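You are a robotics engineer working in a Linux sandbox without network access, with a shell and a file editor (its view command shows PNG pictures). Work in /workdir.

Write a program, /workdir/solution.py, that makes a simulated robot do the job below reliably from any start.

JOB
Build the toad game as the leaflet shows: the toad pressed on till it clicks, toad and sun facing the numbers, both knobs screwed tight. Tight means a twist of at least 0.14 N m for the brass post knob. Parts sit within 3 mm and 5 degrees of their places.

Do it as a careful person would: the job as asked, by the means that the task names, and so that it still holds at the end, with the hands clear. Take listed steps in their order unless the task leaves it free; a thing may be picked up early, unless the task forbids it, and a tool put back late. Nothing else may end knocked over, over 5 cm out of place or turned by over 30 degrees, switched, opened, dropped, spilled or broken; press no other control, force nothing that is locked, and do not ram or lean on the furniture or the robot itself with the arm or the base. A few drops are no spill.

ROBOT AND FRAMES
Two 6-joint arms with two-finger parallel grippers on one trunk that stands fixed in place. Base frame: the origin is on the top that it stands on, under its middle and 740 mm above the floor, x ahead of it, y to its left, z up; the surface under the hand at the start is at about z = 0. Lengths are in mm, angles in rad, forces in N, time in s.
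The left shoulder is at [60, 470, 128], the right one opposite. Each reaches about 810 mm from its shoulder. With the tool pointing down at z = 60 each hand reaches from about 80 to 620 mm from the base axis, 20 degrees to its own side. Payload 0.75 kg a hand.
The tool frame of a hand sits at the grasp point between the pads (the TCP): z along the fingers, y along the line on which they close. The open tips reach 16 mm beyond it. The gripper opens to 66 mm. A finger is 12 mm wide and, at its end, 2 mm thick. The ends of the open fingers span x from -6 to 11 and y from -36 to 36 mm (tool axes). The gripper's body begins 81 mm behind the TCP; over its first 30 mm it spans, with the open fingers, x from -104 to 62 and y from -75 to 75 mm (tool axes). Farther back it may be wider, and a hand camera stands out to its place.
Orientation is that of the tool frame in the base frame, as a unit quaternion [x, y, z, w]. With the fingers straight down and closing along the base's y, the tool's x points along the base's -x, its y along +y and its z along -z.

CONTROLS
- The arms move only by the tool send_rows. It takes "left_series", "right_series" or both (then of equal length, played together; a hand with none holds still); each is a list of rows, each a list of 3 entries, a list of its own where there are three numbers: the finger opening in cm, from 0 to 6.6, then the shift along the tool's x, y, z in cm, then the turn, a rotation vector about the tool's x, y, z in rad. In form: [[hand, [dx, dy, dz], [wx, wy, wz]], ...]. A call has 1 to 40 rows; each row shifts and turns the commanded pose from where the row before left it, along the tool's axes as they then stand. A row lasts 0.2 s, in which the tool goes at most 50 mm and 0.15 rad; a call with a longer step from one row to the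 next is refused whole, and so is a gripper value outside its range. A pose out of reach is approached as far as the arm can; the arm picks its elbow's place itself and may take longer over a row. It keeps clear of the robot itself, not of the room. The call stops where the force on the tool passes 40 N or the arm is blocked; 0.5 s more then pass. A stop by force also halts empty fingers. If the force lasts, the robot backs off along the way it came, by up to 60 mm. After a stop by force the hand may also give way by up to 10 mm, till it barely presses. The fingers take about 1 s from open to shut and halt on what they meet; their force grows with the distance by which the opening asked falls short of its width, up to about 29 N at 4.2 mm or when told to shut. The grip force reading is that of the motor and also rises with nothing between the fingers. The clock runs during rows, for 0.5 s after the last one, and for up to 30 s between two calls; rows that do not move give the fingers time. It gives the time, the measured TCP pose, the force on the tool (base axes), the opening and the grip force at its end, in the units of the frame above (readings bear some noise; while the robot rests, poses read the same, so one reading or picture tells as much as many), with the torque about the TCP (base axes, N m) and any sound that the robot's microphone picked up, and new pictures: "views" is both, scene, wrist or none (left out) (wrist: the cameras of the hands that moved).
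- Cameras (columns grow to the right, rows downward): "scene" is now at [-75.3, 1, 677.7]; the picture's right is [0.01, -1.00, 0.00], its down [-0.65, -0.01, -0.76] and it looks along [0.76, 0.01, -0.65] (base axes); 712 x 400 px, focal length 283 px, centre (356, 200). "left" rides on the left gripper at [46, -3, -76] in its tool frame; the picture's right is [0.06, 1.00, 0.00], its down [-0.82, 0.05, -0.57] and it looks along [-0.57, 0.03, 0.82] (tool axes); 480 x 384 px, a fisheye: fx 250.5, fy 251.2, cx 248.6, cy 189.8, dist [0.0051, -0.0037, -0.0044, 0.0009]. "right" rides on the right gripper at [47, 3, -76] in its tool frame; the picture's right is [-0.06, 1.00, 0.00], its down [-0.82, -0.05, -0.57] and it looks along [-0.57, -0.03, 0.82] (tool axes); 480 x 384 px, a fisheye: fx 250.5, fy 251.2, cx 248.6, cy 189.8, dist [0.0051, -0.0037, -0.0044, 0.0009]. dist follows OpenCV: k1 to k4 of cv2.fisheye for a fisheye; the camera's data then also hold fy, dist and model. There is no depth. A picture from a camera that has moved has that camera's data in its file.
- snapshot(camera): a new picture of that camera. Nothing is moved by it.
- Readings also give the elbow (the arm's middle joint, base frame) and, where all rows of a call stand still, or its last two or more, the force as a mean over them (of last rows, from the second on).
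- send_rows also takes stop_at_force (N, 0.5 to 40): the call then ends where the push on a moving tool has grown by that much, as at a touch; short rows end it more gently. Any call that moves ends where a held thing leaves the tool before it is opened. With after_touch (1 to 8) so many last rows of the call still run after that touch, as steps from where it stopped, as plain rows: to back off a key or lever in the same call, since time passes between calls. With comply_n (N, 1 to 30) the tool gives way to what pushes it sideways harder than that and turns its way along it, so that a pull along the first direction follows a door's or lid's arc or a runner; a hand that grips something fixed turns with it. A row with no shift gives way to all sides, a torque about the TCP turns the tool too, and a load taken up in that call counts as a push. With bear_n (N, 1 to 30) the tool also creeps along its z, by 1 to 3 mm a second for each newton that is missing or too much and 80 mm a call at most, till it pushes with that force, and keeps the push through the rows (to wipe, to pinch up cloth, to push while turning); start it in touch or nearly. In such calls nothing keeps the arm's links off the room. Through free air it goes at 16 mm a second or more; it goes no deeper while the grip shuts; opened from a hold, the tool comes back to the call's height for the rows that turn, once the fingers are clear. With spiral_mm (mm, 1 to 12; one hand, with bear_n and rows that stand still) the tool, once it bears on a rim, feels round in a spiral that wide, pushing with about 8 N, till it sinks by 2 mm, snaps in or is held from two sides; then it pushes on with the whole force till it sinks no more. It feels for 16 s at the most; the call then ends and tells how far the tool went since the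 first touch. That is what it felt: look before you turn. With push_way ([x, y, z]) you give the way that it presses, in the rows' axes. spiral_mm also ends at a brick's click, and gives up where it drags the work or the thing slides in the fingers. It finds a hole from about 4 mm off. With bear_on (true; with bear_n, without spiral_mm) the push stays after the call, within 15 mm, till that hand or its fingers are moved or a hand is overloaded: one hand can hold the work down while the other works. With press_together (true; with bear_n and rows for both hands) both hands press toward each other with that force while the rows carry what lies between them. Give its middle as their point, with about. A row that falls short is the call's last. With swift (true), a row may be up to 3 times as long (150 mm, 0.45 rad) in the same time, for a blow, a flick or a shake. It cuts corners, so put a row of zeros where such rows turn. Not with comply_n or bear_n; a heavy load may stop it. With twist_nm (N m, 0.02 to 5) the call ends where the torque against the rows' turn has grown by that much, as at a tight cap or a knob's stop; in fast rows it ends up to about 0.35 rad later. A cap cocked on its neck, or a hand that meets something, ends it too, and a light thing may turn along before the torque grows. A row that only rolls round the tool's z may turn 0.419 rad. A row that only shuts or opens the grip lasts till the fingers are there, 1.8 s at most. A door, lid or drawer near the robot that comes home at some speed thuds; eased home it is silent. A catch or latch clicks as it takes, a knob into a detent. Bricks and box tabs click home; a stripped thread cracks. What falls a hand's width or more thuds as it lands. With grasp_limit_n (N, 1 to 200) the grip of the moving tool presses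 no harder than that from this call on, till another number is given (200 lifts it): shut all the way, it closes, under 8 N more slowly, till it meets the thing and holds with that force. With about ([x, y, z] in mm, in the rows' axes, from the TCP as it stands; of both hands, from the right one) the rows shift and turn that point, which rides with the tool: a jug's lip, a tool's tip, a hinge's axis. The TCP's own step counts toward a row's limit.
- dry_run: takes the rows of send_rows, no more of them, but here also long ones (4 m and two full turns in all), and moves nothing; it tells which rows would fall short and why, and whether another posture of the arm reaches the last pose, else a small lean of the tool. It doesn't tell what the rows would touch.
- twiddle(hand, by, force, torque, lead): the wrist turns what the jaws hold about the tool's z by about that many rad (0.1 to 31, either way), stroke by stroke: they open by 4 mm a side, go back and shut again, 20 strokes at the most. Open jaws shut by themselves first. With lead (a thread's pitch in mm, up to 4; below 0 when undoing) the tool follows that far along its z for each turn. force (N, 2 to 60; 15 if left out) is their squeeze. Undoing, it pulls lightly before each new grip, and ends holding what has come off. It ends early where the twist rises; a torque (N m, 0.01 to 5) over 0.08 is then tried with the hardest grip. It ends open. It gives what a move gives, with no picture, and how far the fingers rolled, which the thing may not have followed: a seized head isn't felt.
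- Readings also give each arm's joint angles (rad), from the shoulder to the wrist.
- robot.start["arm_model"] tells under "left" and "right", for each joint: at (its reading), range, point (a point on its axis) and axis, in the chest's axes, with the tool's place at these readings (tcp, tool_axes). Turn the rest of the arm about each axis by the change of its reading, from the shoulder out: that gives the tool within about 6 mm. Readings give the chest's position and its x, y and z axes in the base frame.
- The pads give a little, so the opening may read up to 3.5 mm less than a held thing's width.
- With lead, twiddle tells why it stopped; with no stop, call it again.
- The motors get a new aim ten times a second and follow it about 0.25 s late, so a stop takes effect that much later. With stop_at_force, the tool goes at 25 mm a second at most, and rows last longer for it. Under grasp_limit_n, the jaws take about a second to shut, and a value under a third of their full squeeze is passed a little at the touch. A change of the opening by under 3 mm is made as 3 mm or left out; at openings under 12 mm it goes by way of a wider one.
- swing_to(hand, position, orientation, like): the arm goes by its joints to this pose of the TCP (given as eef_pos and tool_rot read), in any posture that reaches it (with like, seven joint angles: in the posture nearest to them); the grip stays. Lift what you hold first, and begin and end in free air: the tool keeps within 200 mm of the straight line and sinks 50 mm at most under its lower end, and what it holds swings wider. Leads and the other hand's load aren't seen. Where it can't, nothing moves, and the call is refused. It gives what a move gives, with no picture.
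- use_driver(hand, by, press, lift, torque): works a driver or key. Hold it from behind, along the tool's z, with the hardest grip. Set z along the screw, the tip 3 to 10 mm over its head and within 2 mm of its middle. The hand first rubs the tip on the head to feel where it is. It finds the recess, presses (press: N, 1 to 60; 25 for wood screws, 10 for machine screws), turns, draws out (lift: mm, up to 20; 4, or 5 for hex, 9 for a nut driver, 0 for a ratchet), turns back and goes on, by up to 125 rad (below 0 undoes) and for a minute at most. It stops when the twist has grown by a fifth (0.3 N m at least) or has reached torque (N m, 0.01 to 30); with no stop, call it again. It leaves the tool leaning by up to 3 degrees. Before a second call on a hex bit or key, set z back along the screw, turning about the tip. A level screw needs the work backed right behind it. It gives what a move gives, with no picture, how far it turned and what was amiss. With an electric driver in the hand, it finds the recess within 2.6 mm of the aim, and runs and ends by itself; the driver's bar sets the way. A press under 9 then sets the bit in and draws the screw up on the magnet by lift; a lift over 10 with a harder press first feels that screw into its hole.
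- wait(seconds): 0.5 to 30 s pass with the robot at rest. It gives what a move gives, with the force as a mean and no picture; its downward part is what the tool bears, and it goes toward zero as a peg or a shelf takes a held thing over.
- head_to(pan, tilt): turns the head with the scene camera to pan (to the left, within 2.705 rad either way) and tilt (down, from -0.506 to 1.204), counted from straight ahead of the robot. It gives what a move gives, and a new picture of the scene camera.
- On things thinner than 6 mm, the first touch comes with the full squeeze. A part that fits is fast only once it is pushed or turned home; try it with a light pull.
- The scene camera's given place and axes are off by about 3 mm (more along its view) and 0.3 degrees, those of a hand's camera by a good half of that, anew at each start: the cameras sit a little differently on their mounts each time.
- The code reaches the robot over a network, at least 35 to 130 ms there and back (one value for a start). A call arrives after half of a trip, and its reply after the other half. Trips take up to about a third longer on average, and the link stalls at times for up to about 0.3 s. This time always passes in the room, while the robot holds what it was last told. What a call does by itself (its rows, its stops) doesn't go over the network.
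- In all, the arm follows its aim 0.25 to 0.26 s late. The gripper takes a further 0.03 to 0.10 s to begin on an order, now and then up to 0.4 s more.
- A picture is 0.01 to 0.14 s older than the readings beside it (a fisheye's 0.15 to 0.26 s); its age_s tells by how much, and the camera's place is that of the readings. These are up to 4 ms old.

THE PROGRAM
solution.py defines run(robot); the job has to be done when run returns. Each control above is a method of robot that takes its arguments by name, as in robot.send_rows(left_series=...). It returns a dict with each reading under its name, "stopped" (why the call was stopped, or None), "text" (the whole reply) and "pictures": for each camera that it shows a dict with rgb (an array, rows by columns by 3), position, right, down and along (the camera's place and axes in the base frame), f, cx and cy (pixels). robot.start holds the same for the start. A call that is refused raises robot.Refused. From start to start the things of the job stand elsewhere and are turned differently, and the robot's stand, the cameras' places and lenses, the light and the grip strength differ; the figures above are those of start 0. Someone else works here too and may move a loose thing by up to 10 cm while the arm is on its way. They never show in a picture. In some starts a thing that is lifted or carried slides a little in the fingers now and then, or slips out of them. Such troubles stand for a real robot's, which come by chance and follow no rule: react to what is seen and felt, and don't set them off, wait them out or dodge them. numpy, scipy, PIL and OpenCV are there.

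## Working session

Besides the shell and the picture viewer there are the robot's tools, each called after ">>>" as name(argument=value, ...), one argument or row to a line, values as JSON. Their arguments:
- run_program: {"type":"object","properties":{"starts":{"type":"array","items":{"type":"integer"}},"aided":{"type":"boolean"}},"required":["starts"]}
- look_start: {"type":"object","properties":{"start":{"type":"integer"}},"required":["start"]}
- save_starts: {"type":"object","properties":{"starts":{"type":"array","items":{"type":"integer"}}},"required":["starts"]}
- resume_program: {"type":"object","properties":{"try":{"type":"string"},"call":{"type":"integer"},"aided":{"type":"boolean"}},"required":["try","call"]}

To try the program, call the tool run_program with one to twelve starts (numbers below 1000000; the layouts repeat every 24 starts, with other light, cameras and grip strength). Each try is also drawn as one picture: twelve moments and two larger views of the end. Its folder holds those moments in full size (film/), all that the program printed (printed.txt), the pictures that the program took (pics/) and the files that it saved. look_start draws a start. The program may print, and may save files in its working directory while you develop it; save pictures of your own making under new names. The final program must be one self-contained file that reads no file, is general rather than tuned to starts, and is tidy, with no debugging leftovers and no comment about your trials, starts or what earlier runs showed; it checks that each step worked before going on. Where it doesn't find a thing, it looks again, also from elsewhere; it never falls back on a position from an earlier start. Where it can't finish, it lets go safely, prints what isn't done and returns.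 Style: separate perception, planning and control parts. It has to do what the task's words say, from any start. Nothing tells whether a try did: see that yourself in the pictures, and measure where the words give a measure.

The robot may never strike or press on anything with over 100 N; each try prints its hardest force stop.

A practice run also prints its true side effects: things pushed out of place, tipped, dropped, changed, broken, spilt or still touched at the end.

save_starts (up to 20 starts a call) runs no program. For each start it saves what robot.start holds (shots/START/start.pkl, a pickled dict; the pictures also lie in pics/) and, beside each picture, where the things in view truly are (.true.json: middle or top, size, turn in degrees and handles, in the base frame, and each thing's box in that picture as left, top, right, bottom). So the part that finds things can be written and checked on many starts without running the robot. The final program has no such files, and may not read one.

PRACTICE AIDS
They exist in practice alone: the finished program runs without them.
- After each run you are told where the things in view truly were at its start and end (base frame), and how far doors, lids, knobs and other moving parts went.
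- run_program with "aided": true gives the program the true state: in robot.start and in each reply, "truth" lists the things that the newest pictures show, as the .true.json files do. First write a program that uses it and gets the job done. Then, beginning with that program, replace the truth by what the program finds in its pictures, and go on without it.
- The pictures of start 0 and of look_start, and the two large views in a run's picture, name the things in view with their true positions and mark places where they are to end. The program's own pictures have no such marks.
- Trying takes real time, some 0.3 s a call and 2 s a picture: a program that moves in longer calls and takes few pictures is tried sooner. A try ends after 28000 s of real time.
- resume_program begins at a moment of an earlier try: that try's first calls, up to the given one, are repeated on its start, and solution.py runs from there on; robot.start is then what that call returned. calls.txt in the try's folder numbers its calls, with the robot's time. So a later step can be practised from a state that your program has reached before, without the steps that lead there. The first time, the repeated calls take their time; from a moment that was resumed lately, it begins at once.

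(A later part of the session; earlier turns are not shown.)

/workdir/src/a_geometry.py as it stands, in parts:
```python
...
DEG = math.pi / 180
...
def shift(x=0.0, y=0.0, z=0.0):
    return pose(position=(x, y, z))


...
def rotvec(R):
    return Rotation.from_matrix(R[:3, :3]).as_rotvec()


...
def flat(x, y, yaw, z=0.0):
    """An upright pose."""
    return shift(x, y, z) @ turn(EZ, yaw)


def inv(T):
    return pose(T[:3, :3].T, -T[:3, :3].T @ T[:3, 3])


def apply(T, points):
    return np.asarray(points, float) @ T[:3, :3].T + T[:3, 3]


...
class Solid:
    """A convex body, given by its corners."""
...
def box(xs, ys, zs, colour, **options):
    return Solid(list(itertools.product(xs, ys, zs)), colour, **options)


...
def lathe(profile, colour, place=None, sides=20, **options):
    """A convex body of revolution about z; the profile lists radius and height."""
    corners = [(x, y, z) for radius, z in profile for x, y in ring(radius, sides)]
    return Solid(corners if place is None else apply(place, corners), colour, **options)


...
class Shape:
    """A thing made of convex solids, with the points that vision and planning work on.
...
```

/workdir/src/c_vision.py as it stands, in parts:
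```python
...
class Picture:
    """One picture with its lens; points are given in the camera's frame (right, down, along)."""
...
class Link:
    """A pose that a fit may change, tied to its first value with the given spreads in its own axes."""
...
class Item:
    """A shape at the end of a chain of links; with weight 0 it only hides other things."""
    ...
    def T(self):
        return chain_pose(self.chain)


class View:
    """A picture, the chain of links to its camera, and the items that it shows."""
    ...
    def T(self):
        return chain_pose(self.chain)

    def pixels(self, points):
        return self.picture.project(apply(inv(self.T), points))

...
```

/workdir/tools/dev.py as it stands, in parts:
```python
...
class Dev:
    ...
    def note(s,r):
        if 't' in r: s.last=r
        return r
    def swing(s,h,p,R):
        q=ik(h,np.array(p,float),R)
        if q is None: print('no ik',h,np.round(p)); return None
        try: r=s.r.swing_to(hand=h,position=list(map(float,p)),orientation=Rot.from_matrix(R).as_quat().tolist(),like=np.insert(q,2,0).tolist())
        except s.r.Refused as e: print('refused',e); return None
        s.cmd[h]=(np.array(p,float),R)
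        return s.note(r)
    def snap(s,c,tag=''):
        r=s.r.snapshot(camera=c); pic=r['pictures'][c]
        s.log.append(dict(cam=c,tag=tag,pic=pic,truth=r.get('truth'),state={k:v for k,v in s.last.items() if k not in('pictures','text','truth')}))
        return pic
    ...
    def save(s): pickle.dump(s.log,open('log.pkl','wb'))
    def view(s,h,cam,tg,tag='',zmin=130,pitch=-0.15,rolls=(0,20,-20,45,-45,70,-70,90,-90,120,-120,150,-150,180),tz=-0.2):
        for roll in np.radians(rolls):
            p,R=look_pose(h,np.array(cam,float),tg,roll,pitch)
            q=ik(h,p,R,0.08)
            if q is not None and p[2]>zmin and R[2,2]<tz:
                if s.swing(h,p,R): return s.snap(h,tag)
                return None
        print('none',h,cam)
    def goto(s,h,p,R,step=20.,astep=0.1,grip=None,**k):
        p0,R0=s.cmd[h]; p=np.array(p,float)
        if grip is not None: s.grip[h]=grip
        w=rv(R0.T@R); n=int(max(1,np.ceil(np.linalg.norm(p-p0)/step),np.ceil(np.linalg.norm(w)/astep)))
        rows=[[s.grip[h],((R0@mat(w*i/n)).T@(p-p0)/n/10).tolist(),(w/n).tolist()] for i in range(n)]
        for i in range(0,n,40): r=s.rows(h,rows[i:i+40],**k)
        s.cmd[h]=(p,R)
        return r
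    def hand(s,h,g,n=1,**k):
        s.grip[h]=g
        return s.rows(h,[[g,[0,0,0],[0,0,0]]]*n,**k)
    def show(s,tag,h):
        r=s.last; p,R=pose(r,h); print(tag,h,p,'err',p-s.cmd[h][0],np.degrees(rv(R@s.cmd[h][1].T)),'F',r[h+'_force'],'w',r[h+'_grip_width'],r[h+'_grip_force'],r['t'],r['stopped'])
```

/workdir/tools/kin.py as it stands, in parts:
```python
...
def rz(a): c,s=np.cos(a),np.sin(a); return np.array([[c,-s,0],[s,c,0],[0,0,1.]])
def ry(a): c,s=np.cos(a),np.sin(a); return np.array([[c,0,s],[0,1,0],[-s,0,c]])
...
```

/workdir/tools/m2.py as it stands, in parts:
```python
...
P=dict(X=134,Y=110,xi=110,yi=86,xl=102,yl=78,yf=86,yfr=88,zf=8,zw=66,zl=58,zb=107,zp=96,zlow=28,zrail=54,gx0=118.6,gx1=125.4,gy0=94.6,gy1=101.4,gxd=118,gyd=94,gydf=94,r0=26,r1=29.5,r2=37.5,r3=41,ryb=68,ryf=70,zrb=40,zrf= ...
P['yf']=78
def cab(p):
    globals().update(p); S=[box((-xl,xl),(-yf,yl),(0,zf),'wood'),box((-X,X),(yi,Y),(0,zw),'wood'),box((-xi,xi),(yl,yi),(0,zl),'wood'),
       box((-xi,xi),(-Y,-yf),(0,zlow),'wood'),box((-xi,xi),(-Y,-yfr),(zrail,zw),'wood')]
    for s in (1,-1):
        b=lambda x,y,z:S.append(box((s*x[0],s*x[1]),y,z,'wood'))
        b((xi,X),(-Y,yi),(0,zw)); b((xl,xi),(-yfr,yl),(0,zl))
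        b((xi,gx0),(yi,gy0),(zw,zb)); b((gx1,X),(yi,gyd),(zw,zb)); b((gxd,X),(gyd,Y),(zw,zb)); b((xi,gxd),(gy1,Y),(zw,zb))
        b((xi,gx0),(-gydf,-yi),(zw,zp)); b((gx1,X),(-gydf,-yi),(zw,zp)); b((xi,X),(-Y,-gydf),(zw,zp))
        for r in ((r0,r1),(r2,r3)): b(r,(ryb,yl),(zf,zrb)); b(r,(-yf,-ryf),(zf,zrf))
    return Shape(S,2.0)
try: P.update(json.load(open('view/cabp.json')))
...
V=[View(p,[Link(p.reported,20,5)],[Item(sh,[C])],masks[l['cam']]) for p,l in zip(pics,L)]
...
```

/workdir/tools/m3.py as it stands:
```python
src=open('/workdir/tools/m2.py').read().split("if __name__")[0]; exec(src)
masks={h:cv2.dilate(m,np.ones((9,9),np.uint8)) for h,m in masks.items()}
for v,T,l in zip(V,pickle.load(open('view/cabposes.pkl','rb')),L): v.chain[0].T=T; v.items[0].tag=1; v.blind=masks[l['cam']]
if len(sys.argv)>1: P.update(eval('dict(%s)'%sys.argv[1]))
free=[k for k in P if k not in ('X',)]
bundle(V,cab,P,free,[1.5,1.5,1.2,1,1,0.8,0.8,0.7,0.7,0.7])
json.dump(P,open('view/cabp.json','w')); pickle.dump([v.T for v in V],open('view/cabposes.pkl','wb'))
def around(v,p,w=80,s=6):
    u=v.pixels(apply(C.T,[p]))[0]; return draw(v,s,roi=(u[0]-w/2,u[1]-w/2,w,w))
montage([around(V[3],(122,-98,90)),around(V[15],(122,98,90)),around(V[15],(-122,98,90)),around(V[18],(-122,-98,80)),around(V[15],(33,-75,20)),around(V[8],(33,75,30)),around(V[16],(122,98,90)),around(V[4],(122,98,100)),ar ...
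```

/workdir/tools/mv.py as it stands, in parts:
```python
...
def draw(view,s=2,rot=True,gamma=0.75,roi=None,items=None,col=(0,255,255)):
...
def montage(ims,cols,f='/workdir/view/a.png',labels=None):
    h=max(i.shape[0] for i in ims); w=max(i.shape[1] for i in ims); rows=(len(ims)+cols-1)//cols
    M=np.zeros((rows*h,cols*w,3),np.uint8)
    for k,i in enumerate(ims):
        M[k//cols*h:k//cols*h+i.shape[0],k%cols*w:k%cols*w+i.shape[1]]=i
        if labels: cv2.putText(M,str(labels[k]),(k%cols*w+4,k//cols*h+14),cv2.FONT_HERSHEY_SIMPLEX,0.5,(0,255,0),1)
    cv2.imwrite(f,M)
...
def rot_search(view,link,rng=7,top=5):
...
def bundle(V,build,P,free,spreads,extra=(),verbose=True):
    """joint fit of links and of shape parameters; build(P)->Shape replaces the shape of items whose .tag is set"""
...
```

View /workdir/view/a.png

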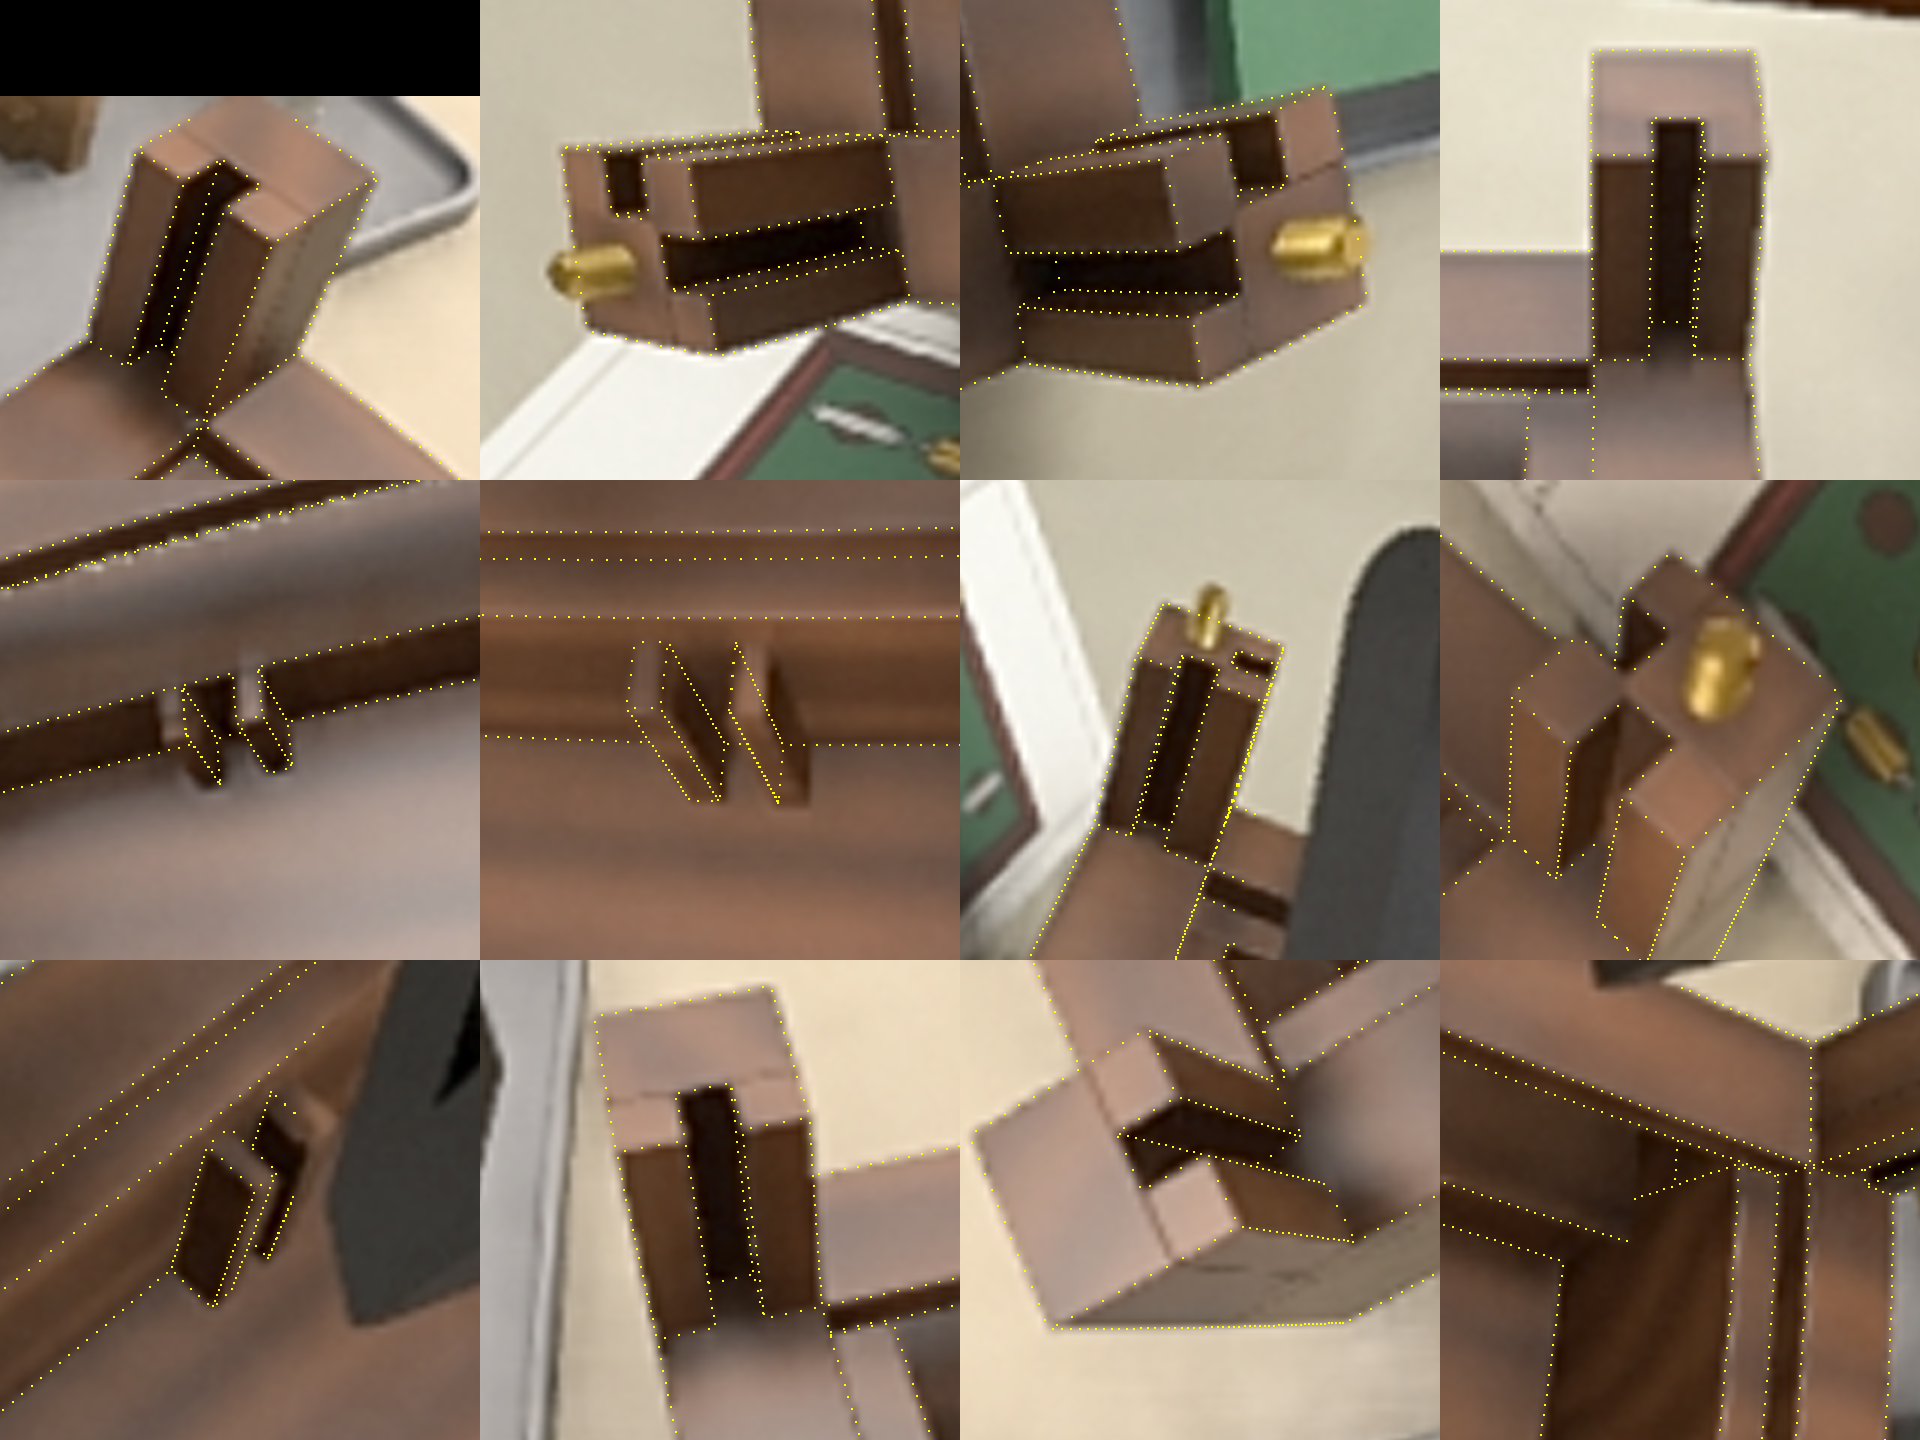

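```bash
cd /workdir && python3 - <<'E'
s=open('tools/m2.py').read()
s=s.replace("    return Shape(S,2.0)","        S.append(lathe([(sr,zb),(sr,zs-1),(sr-1,zs)],'brass',shift(s*sx,sy,0)))\n    return Shape(S,2.0)").replace("P['yf']=78","P.update(yf=78,sx=125.5,sy=102,sr=3,zs=117)")
open('tools/m2.py','w').write(s)
s=open('tools/m3.py').read()
s=s.replace("if len(sys","""L2=[l for l in pickle.load(open('runs/006_start22/log.pkl','rb'))]
for i in (2,9,10,12,5):
    l=L2[i]; p=Picture(l['pic']); v=View(p,[Link(p.reported,20,5)],[Item(sh,[C])],masks[l['cam']]); v.items[0].tag=1
    if i in (2,10,12,9): print(i,rot_search(v,v.chain[0]),rotvec(v.T@inv(p.reported))/DEG); V.append(v)
if len(sys""").replace("[v.T for v in V]","[v.T for v in V[:24]]")
s=s.replace("around(V[6],(122,-98,80)),around(V[5],(122,-98,80)),around(V[7],(-100,-85,40))","around(V[24],(-122,0,50),160,3),around(V[26],(122,0,50),160,3),around(V[27],(120,0,40),160,3)")
open('tools/m3.py','w').write(s)
E
python3 tools/m3.py r0=26,r1=30.3,r2=38,r3=42.5
```

```text
2 0.8893106289118081 [-1.22 -0.65  0.19]
9 0.9323194829644326 [-1.54 -1.9   2.09]
10 0.9369738720141276 [-1.13 -1.82  2.95]
12 0.9126628727880022 [-2.2  -1.52  2.82]
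rms,support [0.37 0.91] Y=110.12(0.05) xi=110.40(0.04) yi=86.38(0.05) xl=100.17(0.04) yl=77.95(0.05) yf=77.92(0.07) yfr=86.40(0.06) zf=8.67(0.25) zw=63.54(0.24) zl=55.81(0.24) zb=103.82(0.26) zp=103.77(0.26) zlow=28.04(0.26) zrail=56.68(0.26) gx0=118.66(0.08) gx1=125.62(0.08) gy0=95.84(0.11) gy1=102.72(0.10) gxd=117.04(0.15) gyd=94.20(0.15) gydf=94.23(0.20) r0=26.01(0.07) r1=30.65(0.07) r2=39.73(0.08) r3=44.06(0.07) ryb=68.53(0.07) ryf=68.23(0.09) zrb=47.87(0.28) zrf=27.85(0.27) sx=124.67(0.11) sy=100.95(0.11) sr=2.60(0.06) zs=115.37(0.32)
```

View /workdir/view/a.png

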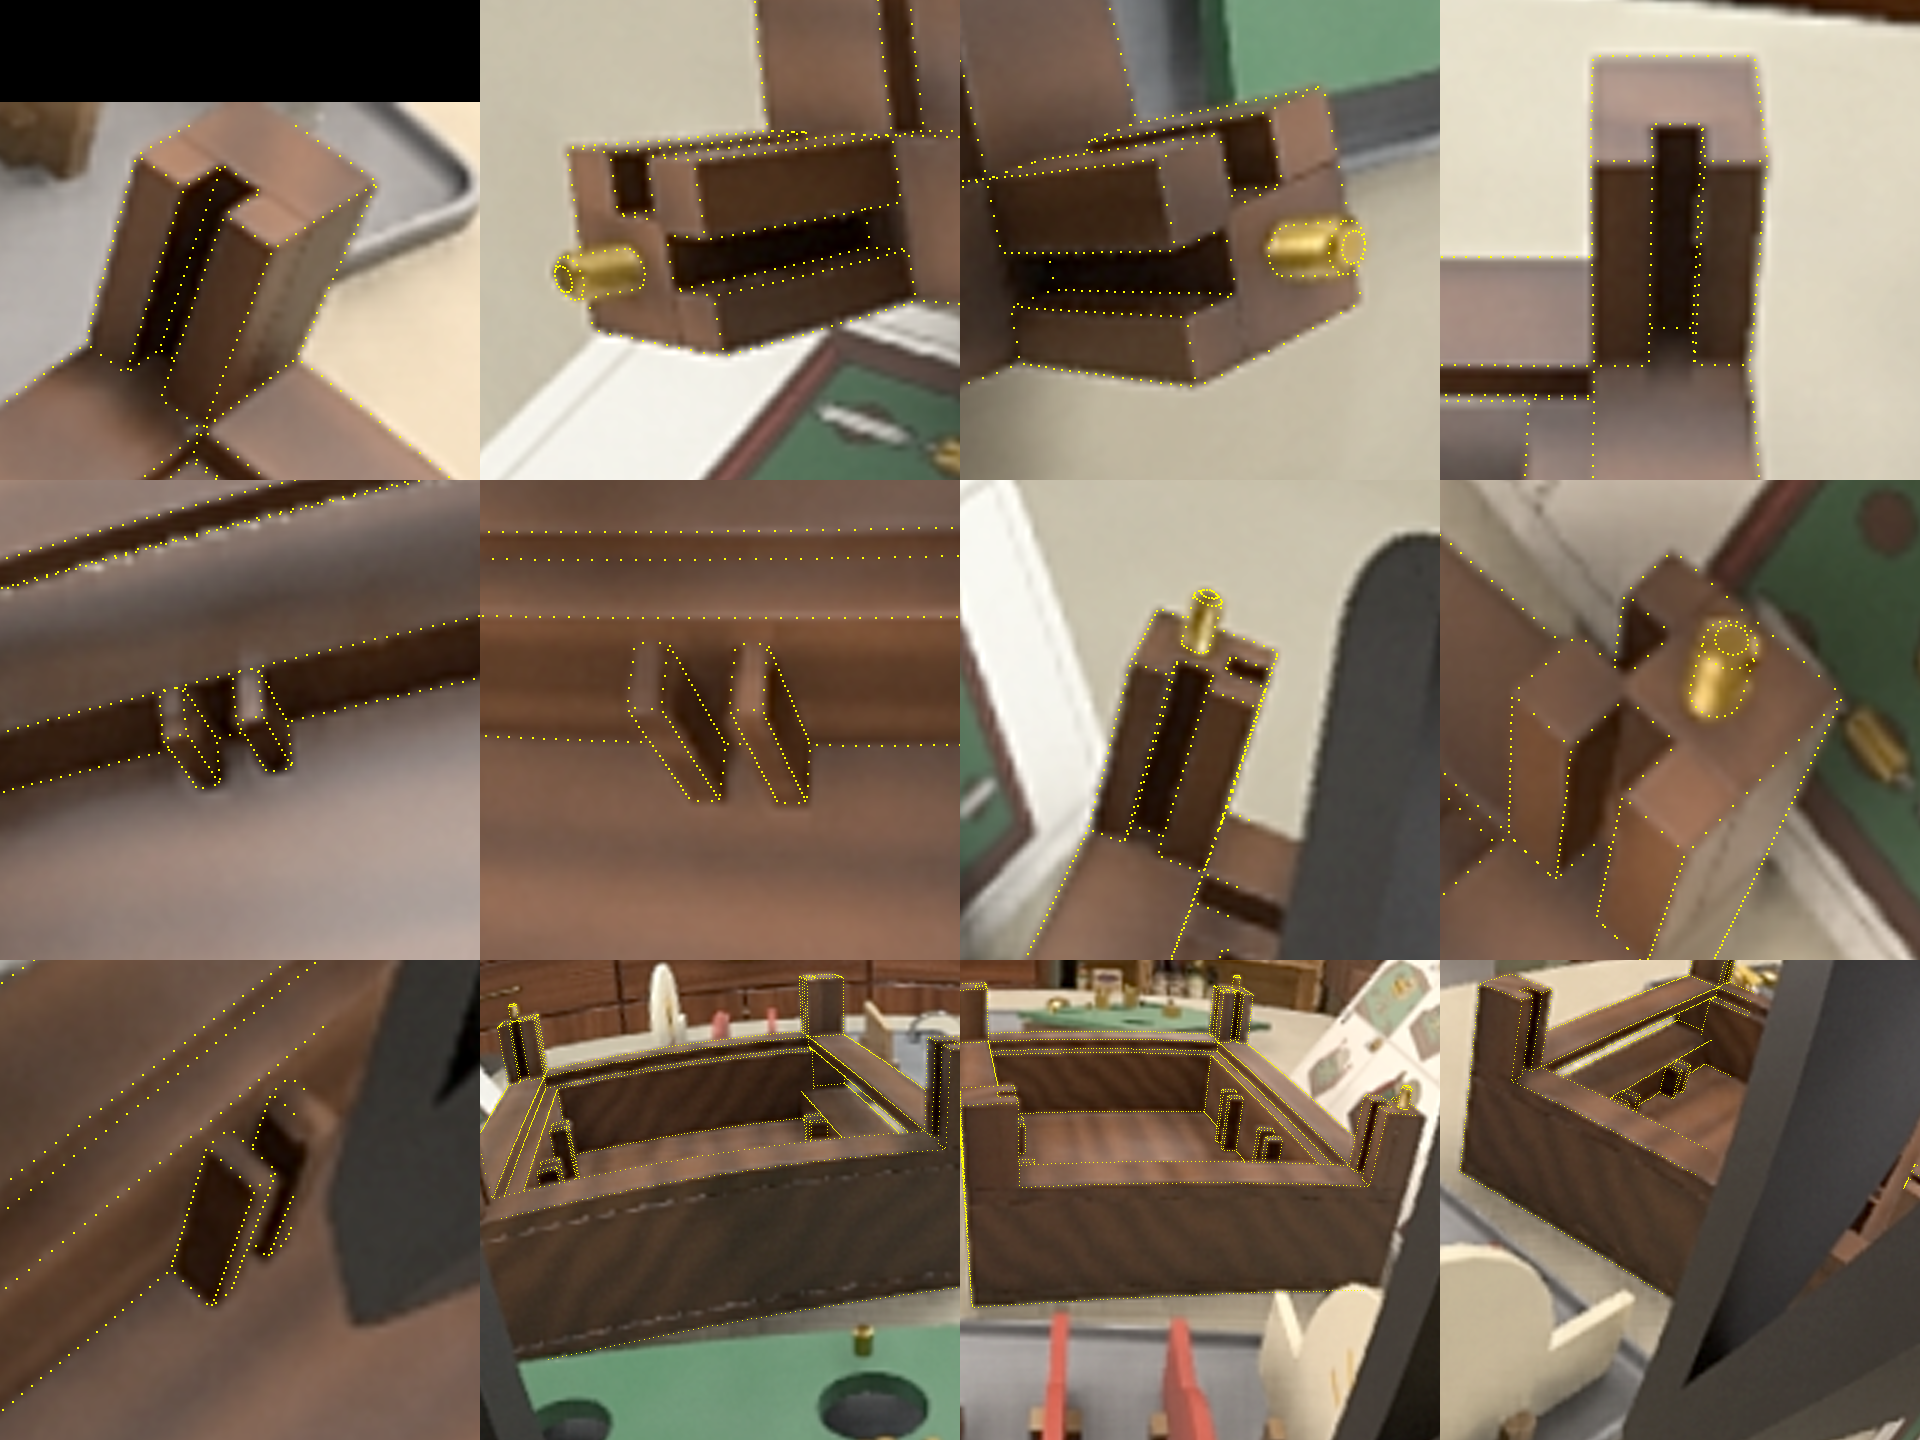

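```bash
cd /workdir && cat > tools/m4.py <<'E'
exec(open('/workdir/tools/mv.py').read())
L=pickle.load(open('runs/006_start22/log.pkl','rb'))[:7]
masks={h:cv2.dilate(m,np.ones((9,9),np.uint8)) for h,m in pickle.load(open('view/masks22.pkl','rb')).items()}
C=Link(flat(470,-345,90*DEG,23))
P=dict(X=109,Y=85,T=8,bx=70,by=45,br=15,fx=70,fy=-38,fr=15,cr=17,py=32,pw=7,ph=18,p1=45,p2=95,pr=2.5,pz=17,kx0=24,kx1=28,kw=10,ks=4,kz=22,kt=34,kc=6.5,kcz=29)
def deck(p,parts=True):
    globals().update(p)
    S=[box((-X,X),(-Y,Y),(0,T),'green')]
    if parts:
      S.append(box((-pw,pw),(py-pw,py+pw),(T,ph),'brass'))
      for s in (1,-1):
        for x in (p1,p2): S.append(lathe([(pr,T),(pr,pz)],'brass',shift(s*x,fy,0)))
        S.append(box((s*kx0,s*kx1),(fy-kw,fy+kw),(T,kz),'brass'))
        for t in (1,-1): S.append(Solid([(s*x,fy+t*y,z) for x in (kx0,kx1) for y,z in [(ks,kz),(kw,kz),(kw,kt),(kc,kt),(ks,kcz)]],'brass'))
    return Shape(S,1.5,holes=[(bx,by,br,0,T),(-bx,by,br,0,T),(fx,fy,fr,0,T),(-fx,fy,fr,0,T),(0,fy,cr,0,T)])
def rectify(v,Tobj,xs,ys,z,s=4):
    gx,gy=np.meshgrid(np.arange(xs[0],xs[1],1/s),np.arange(ys[1],ys[0],-1/s))
    u=v.pixels(apply(Tobj,np.stack([gx,gy,gx*0+z],-1))).astype(np.float32)
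    im=cv2.remap(v.picture.rgb[:,:,::-1].copy(),u,None,cv2.INTER_CUBIC)
    for x in range(int(np.ceil(xs[0]/10))*10,xs[1],10):
        for y in range(int(np.ceil(ys[0]/10))*10,ys[1],10): cv2.circle(im,(int((x-xs[0])*s),int((ys[1]-y)*s)),2 if x%50==0 and y%50==0 else 1,(0,0,255) if x%50==0 or y%50==0 else (255,255,255),-1)
    return im
if __name__=='__main__':
    sh=Shape([box((-109,109),(-85,85),(0,8),'green')])
    V=[View(Picture(l['pic']),[Link(Picture(l['pic']).reported,10,2)],[Item(sh,[C])],masks['right']) for l in L]
    for v in V[:2]: print(rot_search(v,v.chain[0],3),rotvec(v.T@inv(v.picture.reported))/DEG)
    montage([rectify(v,C.T,(-115,115),(-90,90),8) for v in V[:2]],2)
E
python3 tools/m4.py
```

```text
0.94016595752449 [-0.99 -3.04 -0.02]
0.9429333127663995 [-0.82 -2.18  0.08]
```

View /workdir/view/a.png

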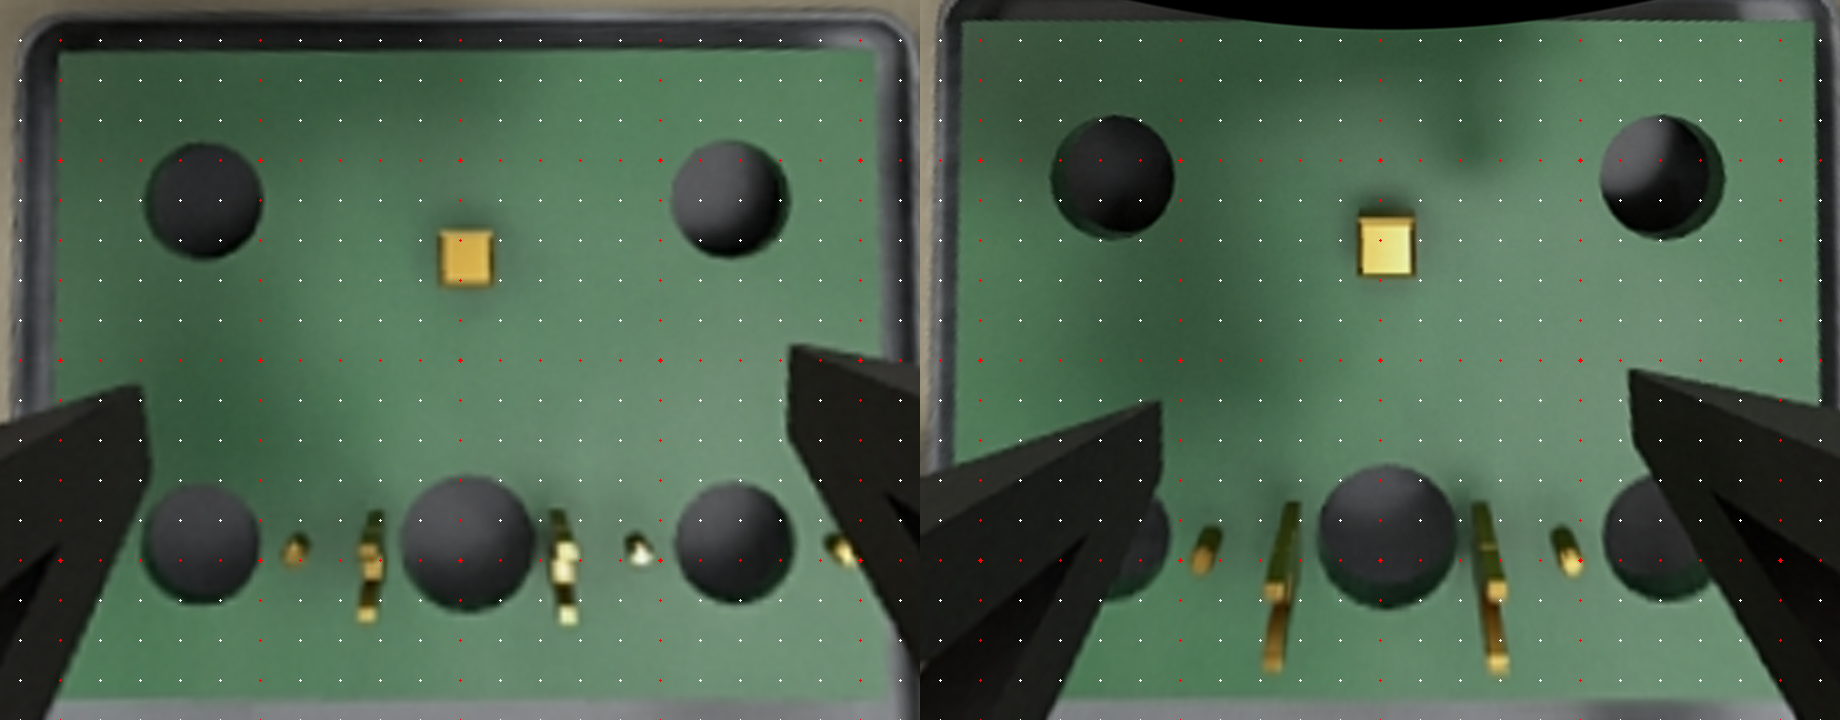

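```bash
cd /workdir && cat > tools/m5.py <<'E'
exec(open('/workdir/tools/m4.py').read().split("if __name__")[0])
P.update(bx=70,by=46,br=15.5,fy=-44,fr=15.5,cr=17.5,py=32,p1=44.5,p2=96,kx0=22,kx1=26,pw=7.5)
sh=deck(P)
V=[View(Picture(l['pic']),[Link(Picture(l['pic']).reported,10,2)],[Item(sh,[C])],masks['right']) for l in L]
for v in V: v.items[0].tag=1; print(rot_search(v,v.chain[0],3),rotvec(v.T@inv(v.picture.reported))/DEG,v.T[:3,3]-v.picture.reported[:3,3])
L7=pickle.load(open('runs/006_start22/log.pkl','rb'))[7:9]
C2=Link(flat(415,-410,46*DEG,20),30,20)
free=[k for k in P if k!='X']
bundle(V,deck,P,free,[2.5,2.5,2,1.5,1.5,1.2,1,1,0.8,0.8,0.7,0.7,0.7])
json.dump(P,open('view/deckp.json','w')); pickle.dump([v.T for v in V],open('view/deckposes.pkl','wb'))
def around(v,p,w=80,s=6):
    u=v.pixels(apply(C.T,[p]))[0]; return draw(v,s,roi=(u[0]-w/2,u[1]-w/2,w,w))
montage([around(V[2],(-24,-44,20)),around(V[2],(24,-44,20)),around(V[3],(24,-44,20)),around(V[3],(0,32,15)),around(V[4],(-24,-44,20)),around(V[4],(0,32,20)),around(V[1],(0,32,20)),around(V[3],(85,-44,10))],4)
E
python3 tools/m5.py
```

```text
0.8780391609907159 [-1.23 -1.84 -0.18] [-6.53 -0.03 -2.68]
0.8986945156911248 [-0.96 -1.23  0.09] [-1.57 -0.29 -1.7 ]
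0.8472096756715249 [-1.28 -1.64 -0.15] [-2.22  0.92 -0.  ]
0.8585967534498283 [-0.83 -1.36  0.25] [-3.76  0.16 -2.11]
0.8484078139508191 [-1.63 -2.1  -0.24] [-5.48  0.24 -1.67]
0.9311922337072924 [-3.01 -1.91 -0.68] [-4.95  3.56  2.72]
0.8794796466802353 [-2.17 -1.22  0.11] [1.42 3.42 2.89]
rms,support [0.28 0.95] Y=84.87(0.10) T=7.79(0.40) bx=69.94(0.10) by=45.00(0.12) br=15.68(0.06) fx=69.98(0.11) fy=-44.97(0.10) fr=15.71(0.06) cr=17.60(0.06) py=30.01(0.13) pw=6.90(0.07) ph=18.15(0.51) p1=44.05(0.14) p2=95.94(0.18) pr=2.79(0.07) pz=15.60(0.46) kx0=21.58(0.07) kx1=25.35(0.08) kw=8.83(0.07) ks=3.17(0.12) kz=23.15(0.48) kt=33.57(0.47) kc=5.84(0.13) kcz=28.45(0.76)
```

View /workdir/view/a.png

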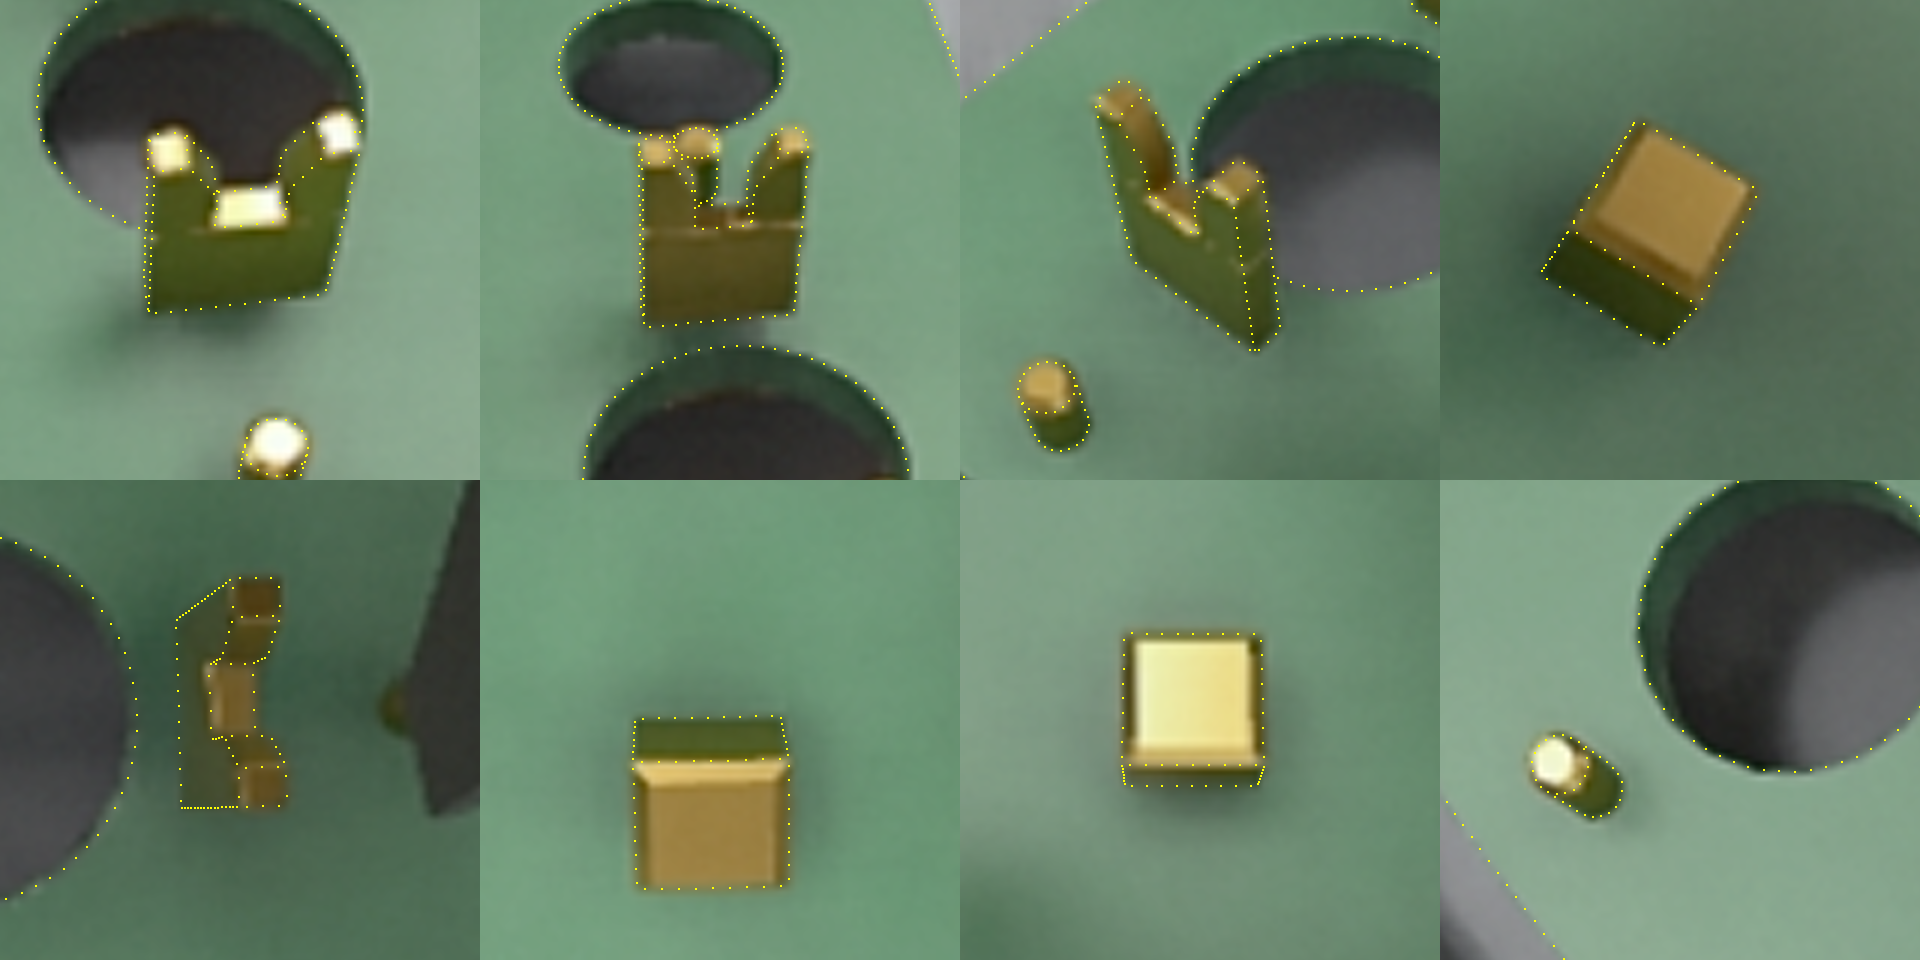

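```bash
cd /workdir; cat > solution.py <<'E'
import sys; sys.path.insert(0,'/workdir/tools')
from dev import *
def run(robot):
    t0=time.time()
    D=Dev(robot); DOWN=ry(np.pi)
    D.swing('left',[330,470,300],DOWN)
    D.swing('right',[330,-470,300],DOWN)
    for h,sg in (('left',1),('right',-1)):
        D.swing(h,[260,sg*500,90],rz(np.pi/2*sg)@DOWN@ry(0.5))
        for g in (6.6,5,3.5,2,0.6,0):
            D.hand(h,g); robot.wait(seconds=0.5); D.note(robot.wait(seconds=0.5)); D.show('grip',h); D.snap(h,'finger')
        D.hand(h,6.6)
        D.swing(h,[330,sg*470,300],DOWN)
    print(time.time()-t0)
    for yaw in (0,-90,-180):
        D.swing('left',[420,230,230],rz(np.radians(yaw))@DOWN)
        D.view('right',[420,-40,330],[420,230,320],'hand',tz=0.8,pitch=-0.2)
        D.snap('scene','hand')
    D.swing('left',[420,230,230],rz(np.radians(-90))@DOWN)
    D.swing('left',[330,470,300],DOWN)
    h='right'; R=rz(np.radians(10))@DOWN
    D.swing(h,[374,-250,280],R)
    D.goto(h,[378,-186,170],R); D.snap(h)
    D.goto(h,[378,-186,95],R,step=10); D.show('down',h); D.snap(h)
    D.hand(h,0); D.show('shut',h); D.snap(h)
    def cab(): 
        D.snap('scene'); print([t for t in D.log[-1]['truth'] if 'cabinet' in t['name']])
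    cab()
    for i in range(4):
        D.goto(h,[378+20*(i+1),-186,95],R,step=5); D.show('push',h)
    cab()
    for i in range(4):
        R=rz(np.radians(10+10*(i+1)))@DOWN
        D.goto(h,[458+10*(i+1),-186,95],R,step=5,astep=0.05); D.show('turn',h); print(D.last['right_ft_torque'])
    cab()
    p=D.cmd[h][0]
    for i in range(5):
        D.goto(h,p+[0,0,8*(i+1)],R,step=4); D.show('lift',h)
    cab(); D.snap(h)
    D.goto(h,p,R,step=4); D.show('lower',h)
    D.hand(h,6.6)
    D.goto(h,p+[-20,-20,90],R)
    cab()
    print(time.time()-t0)
    D.save()
E
```

```text
(no output)
```

>>> run_program(
  starts=[22],
  aided=true,
)

```text
start 22: the program ran to its end; ended at 97 s after 99 calls; force stops 0; side effects: none; picture: runs/007_start22/film.png
truly, at the start (base frame, mm): toad game cabinet middle [449.0, -47.0, 59.0], turned 100.0 degrees; cream sun board middle [398.0, 255.0, 58.0], turned 90.0 degrees; red side board middle [444.0, 255.0, 32.0], turned 90.0 degrees; red side board middle [490.0, 255.0, 32.0], turned 90.0 degrees; pale divider middle [536.0, 255.0, 28.0], turned 90.0 degrees; pale divider middle [582.0, 255.0, 28.0], turned 90.0 degrees; green deck middle [470.0, -345.0, 40.0], turned 90.0 degrees; yellow paddle wheel middle [636.0, -339.0, 16.0], turned 155.0 degrees; chrome bridge middle [635.0, 195.0, 23.0], turned 90.0 degrees; chrome bridge middle [656.0, 340.0, 22.0], turned 176.0 degrees; brass toad middle [619.0, -263.0, 34.0], turned 90.0 degrees; brass post knob middle [519.0, -500.0, 9.0], turned 62.0 degrees; brass post knob middle [631.0, -398.0, 14.0], turned 178.0 degrees; toad game leaflet middle [200.0, -68.0, 133.0], turned 89.0 degrees; grey parts tray middle [520.0, 255.0, 10.0], turned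 90.0 degrees; grey parts tray middle [520.0, -345.0, 12.0], turned 90.0 degrees
truly, at the end (base frame, mm): toad game cabinet middle [503.0, -47.0, 59.0], turned 117.0 degrees; cream sun board middle [398.0, 255.0, 58.0], turned 90.0 degrees; red side board middle [444.0, 255.0, 32.0], turned 90.0 degrees; red side board middle [490.0, 255.0, 32.0], turned 90.0 degrees; pale divider middle [536.0, 255.0, 28.0], turned 90.0 degrees; pale divider middle [582.0, 255.0, 28.0], turned 90.0 degrees; green deck middle [470.0, -346.0, 40.0], turned 90.0 degrees; yellow paddle wheel middle [636.0, -340.0, 16.0], turned 155.0 degrees; chrome bridge middle [635.0, 195.0, 23.0], turned 90.0 degrees; chrome bridge middle [656.0, 340.0, 22.0], turned 176.0 degrees; brass toad middle [619.0, -264.0, 34.0], turned 90.0 degrees; brass post knob middle [519.0, -500.0, 9.0], turned 62.0 degrees; brass post knob middle [631.0, -399.0, 14.0], turned 178.0 degrees; grey parts tray middle [520.0, -346.0, 12.0], turned 90.0 degrees; toad game leaflet middle [200.0, -68.0, 133.0], turned 89.0 degrees; grey parts tray middle [520.0, 255.0, 10.0], turned 90.0 degrees
foot_top_z': [0.0, 117.0]}]
push right [ 387.1 -184.7   88.8] err [-10.9   1.3  -6.2] [-0.59  1.44  1.25] F [-11.5, -7.7, 2.7] w 24.1 33.5 74.5 None
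push right [ 405.7 -183.1   86.6] err [-12.3   2.9  -8.4] [-0.6   1.56  2.86] F [-10.8, -7.2, -0.4] w 24.1 33.1 75.9 None
push right [ 426.  -183.1   85. ] err [-12.    2.9 -10. ] [-0.61  1.67  2.86] F [-10.6, -5.7, 0.0] w 24.3 32.5 77.3 None
push right [ 449.3 -186.1   83.9] err [ -8.7  -0.1 -11.1] [-0.72  1.66  1.95] F [-10.4, -6.3, 0.4] w 24.8 32.7 78.7 None
[{'name': 'toad game cabinet', 'centre': [486.0, -40.0, 59.0], 'size': [268.0, 220.0, 117.0], 'yaw': 110.0, 'tilt': 0, 'foot_top_z': [0.0, 117.0]}]
turn right [ 460.7 -187.6   84.1] err [ -7.3  -1.6 -10.9] [-0.64  1.63  0.15] F [-9.1, -6.6, -0.3] w 23.9 33.3 80.2 None
[0.32, -0.06, 0.02]
turn right [ 473.2 -189.2   84.1] err [ -4.8  -3.2 -10.9] [-0.72  1.35 -2.82] F [-7.0, -3.5, -1.0] w 23.9 32.9 81.6 None
[0.09, 0.08, -0.39]
turn right [ 482.3 -188.8   84.5] err [ -5.7  -2.8 -10.5] [-0.88  1.75 -1.93] F [-8.5, -4.6, 0.0] w 24.4 32.5 83.1 None
[0.18, 0.05, -0.24]
turn right [ 486.8 -176.    86.3] err [-11.2  10.   -8.7] [-0.22  1.29  0.82] F [0.7, 0.7, -0.8] w 0.0 24.8 85.0 stopped in row 4 (right hand): the held thing left the tool; the commanded pose is now the measured one
[-0.06, -0.01, 0.01]
[{'name': 'toad game cabinet', 'centre': [503.0, -47.0, 59.0], 'size': [268.0, 220.0, 117.0], 'yaw': 117.0, 'tilt': 0, 'foot_top_z': [0.0, 117.0]}]
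lift right [ 485.3 -176.8   88.3] err [-12.7   9.2 -14.7] [-0.46  1.81  0.82] F [-3.8, -2.0, -2.3] w 0.0 24.2 86.1 None
lift right [ 485.3 -176.6   94.3] err [-12.7   9.4 -16.7] [-0.56  2.02  0.82] F [-2.2, -1.1, -3.5] w 0.0 24.7 87.1 None
lift right [ 485.1 -177.    99.3] err [-12.9   9.  -19.7] [-0.71  2.33  0.82] F [-0.8, -0.4, -3.0] w 0.0 24.5 88.1 None
lift right [ 485.5 -176.4  107.3] err [-12.5   9.6 -19.7] [-0.71  2.33  0.82] F [0.2, 0.1, -3.9] w 0.0 23.9 89.1 None
lift right [ 486.5 -176.1  116.5] err [-11.5   9.9 -18.5] [-0.66  2.22  0.82] F [-1.5, -0.1, -1.9] w 0.0 24.5 90.1 None
[{'name': 'toad game cabinet', 'centre': [503.0, -47.0, 59.0], 'size': [268.0, 220.0, 117.0], 'yaw': 117.0, 'tilt': 0, 'foot_top_z': [0.0, 117.0]}]
lower right [ 486.8 -175.7   87.8] err [-11.2  10.3  -7.2] [-0.07  1.23  0.67] F [3.5, 3.2, 1.7] w 0.0 24.5 92.9 None
[{'name': 'toad game cabinet', 'centre': [503.0, -47.0, 59.0], 'size': [268.0, 220.0, 117.0], 'yaw': 117.0, 'tilt': 0, 'foot_top_z': [0.0, 117.0]}]
159.33391547203064
```

```bash
cd /workdir; R=runs/007_start22; grep -E "^grip|^shut|^down|^[0-9]" $R/printed.txt | cut -c1-140; python3 - <<'E'
import pickle,cv2,numpy as np
exec(open('/workdir/tools/mv.py').read())
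L=pickle.load(open('runs/007_start22/log.pkl','rb'))
print([(i,l['cam'],l['tag']) for i,l in enumerate(L)])
g=lambda i:(255*(L[i]['pic']['rgb'][::-1,::-1,::-1]/255.)**0.6).astype(np.uint8)
montage([g(i) for i in (0,2,4,5,6,8,10,11,12,14,16,20)],4)
E
```

```text
grip left [259.3 500.4  89.5] err [-0.7  0.4 -0.5] [-0.01  0.12 -0.2 ] F [-0.3, 0.6, 1.9] w 66.0 0.1 8.2 None
grip left [258.9 500.3  88.8] err [-1.1  0.3 -1.2] [-0.17  0.31 -0.08] F [0.0, 0.8, 1.3] w 50.1 0.0 11.5 None
grip left [258.6 500.1  88.5] err [-1.4  0.1 -1.5] [-0.25  0.2  -0.22] F [0.6, 1.0, 1.5] w 35.0 0.1 14.8 None
grip left [258.5 500.   88.4] err [-1.5  0.  -1.6] [-0.27  0.37 -0.18] F [-0.2, -0.6, 0.5] w 20.0 0.2 18.1 None
grip left [258.6 499.4  87.9] err [-1.4 -0.6 -2.1] [-0.11  0.37 -0.18] F [0.5, 1.8, 0.3] w 6.0 0.1 21.4 None
grip left [258.4 499.5  87.9] err [-1.6 -0.5 -2.1] [-0.25  0.35 -0.26] F [0.3, -0.7, -0.5] w 0.0 26.0 24.7 None
grip right [ 259.2 -500.1   89.3] err [-0.8 -0.1 -0.7] [-0.24  0.37  0.18] F [-0.3, -0.5, 0.9] w 66.0 0.1 32.7 None
grip right [ 258.7 -499.9   89. ] err [-1.3  0.1 -1. ] [-0.16  0.29  0.16] F [1.8, -1.5, 1.0] w 50.1 0.0 36.0 None
grip right [ 258.4 -499.7   88.7] err [-1.6  0.3 -1.3] [-0.16  0.41  0.36] F [0.5, -0.7, 1.3] w 35.0 0.1 39.3 None
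grip right [ 258.6 -499.6   88.1] err [-1.4  0.4 -1.9] [-0.16  0.29  0.16] F [0.3, 0.0, 1.5] w 20.0 0.0 42.5 None
grip right [ 258.5 -499.5   88.1] err [-1.5  0.5 -1.9] [-0.16  0.29  0.16] F [-0.3, -0.3, 0.1] w 6.0 0.1 45.8 None
grip right [ 258.5 -499.4   88. ] err [-1.5  0.6 -2. ] [-0.01  0.29  0.16] F [-1.0, -0.1, -0.5] w 0.0 25.9 49.1 None
68.11999344825745
down right [ 377.4 -186.6   92.8] err [-0.6 -0.6 -2.2] [-0.04  0.46 -0.02] F [0.9, 1.5, 2.1] w 66.0 0.1 71.4 None
shut right [ 377.1 -185.8   90.5] err [-0.9  0.2 -4.5] [-0.14  0.33 -0.02] F [1.9, 1.2, 3.5] w 23.9 33.2 72.9 None
159.33391547203064
[(0, 'left', 'finger'), (1, 'left', 'finger'), (2, 'left', 'finger'), (3, 'left', 'finger'), (4, 'left', 'finger'), (5, 'left', 'finger'), (6, 'right', 'finger'), (7, 'right', 'finger'), (8, 'right', 'finger'), (9, 'right', 'finger'), (10, 'right', 'finger'), (11, 'right', 'finger'), (12, 'right', 'hand'), (13, 'scene', 'hand'), (14, 'right', 'hand'), (15, 'scene', 'hand'), (16, 'right', 'hand'), (17, 'scene', 'hand'), (18, 'right', ''), (19, 'right', ''), (20, 'right', ''), (21, 'scene', ''), (22, 'scene', ''), (23, 'scene', ''), (24, 'scene', ''), (25, 'right', ''), (26, 'scene', '')]
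```

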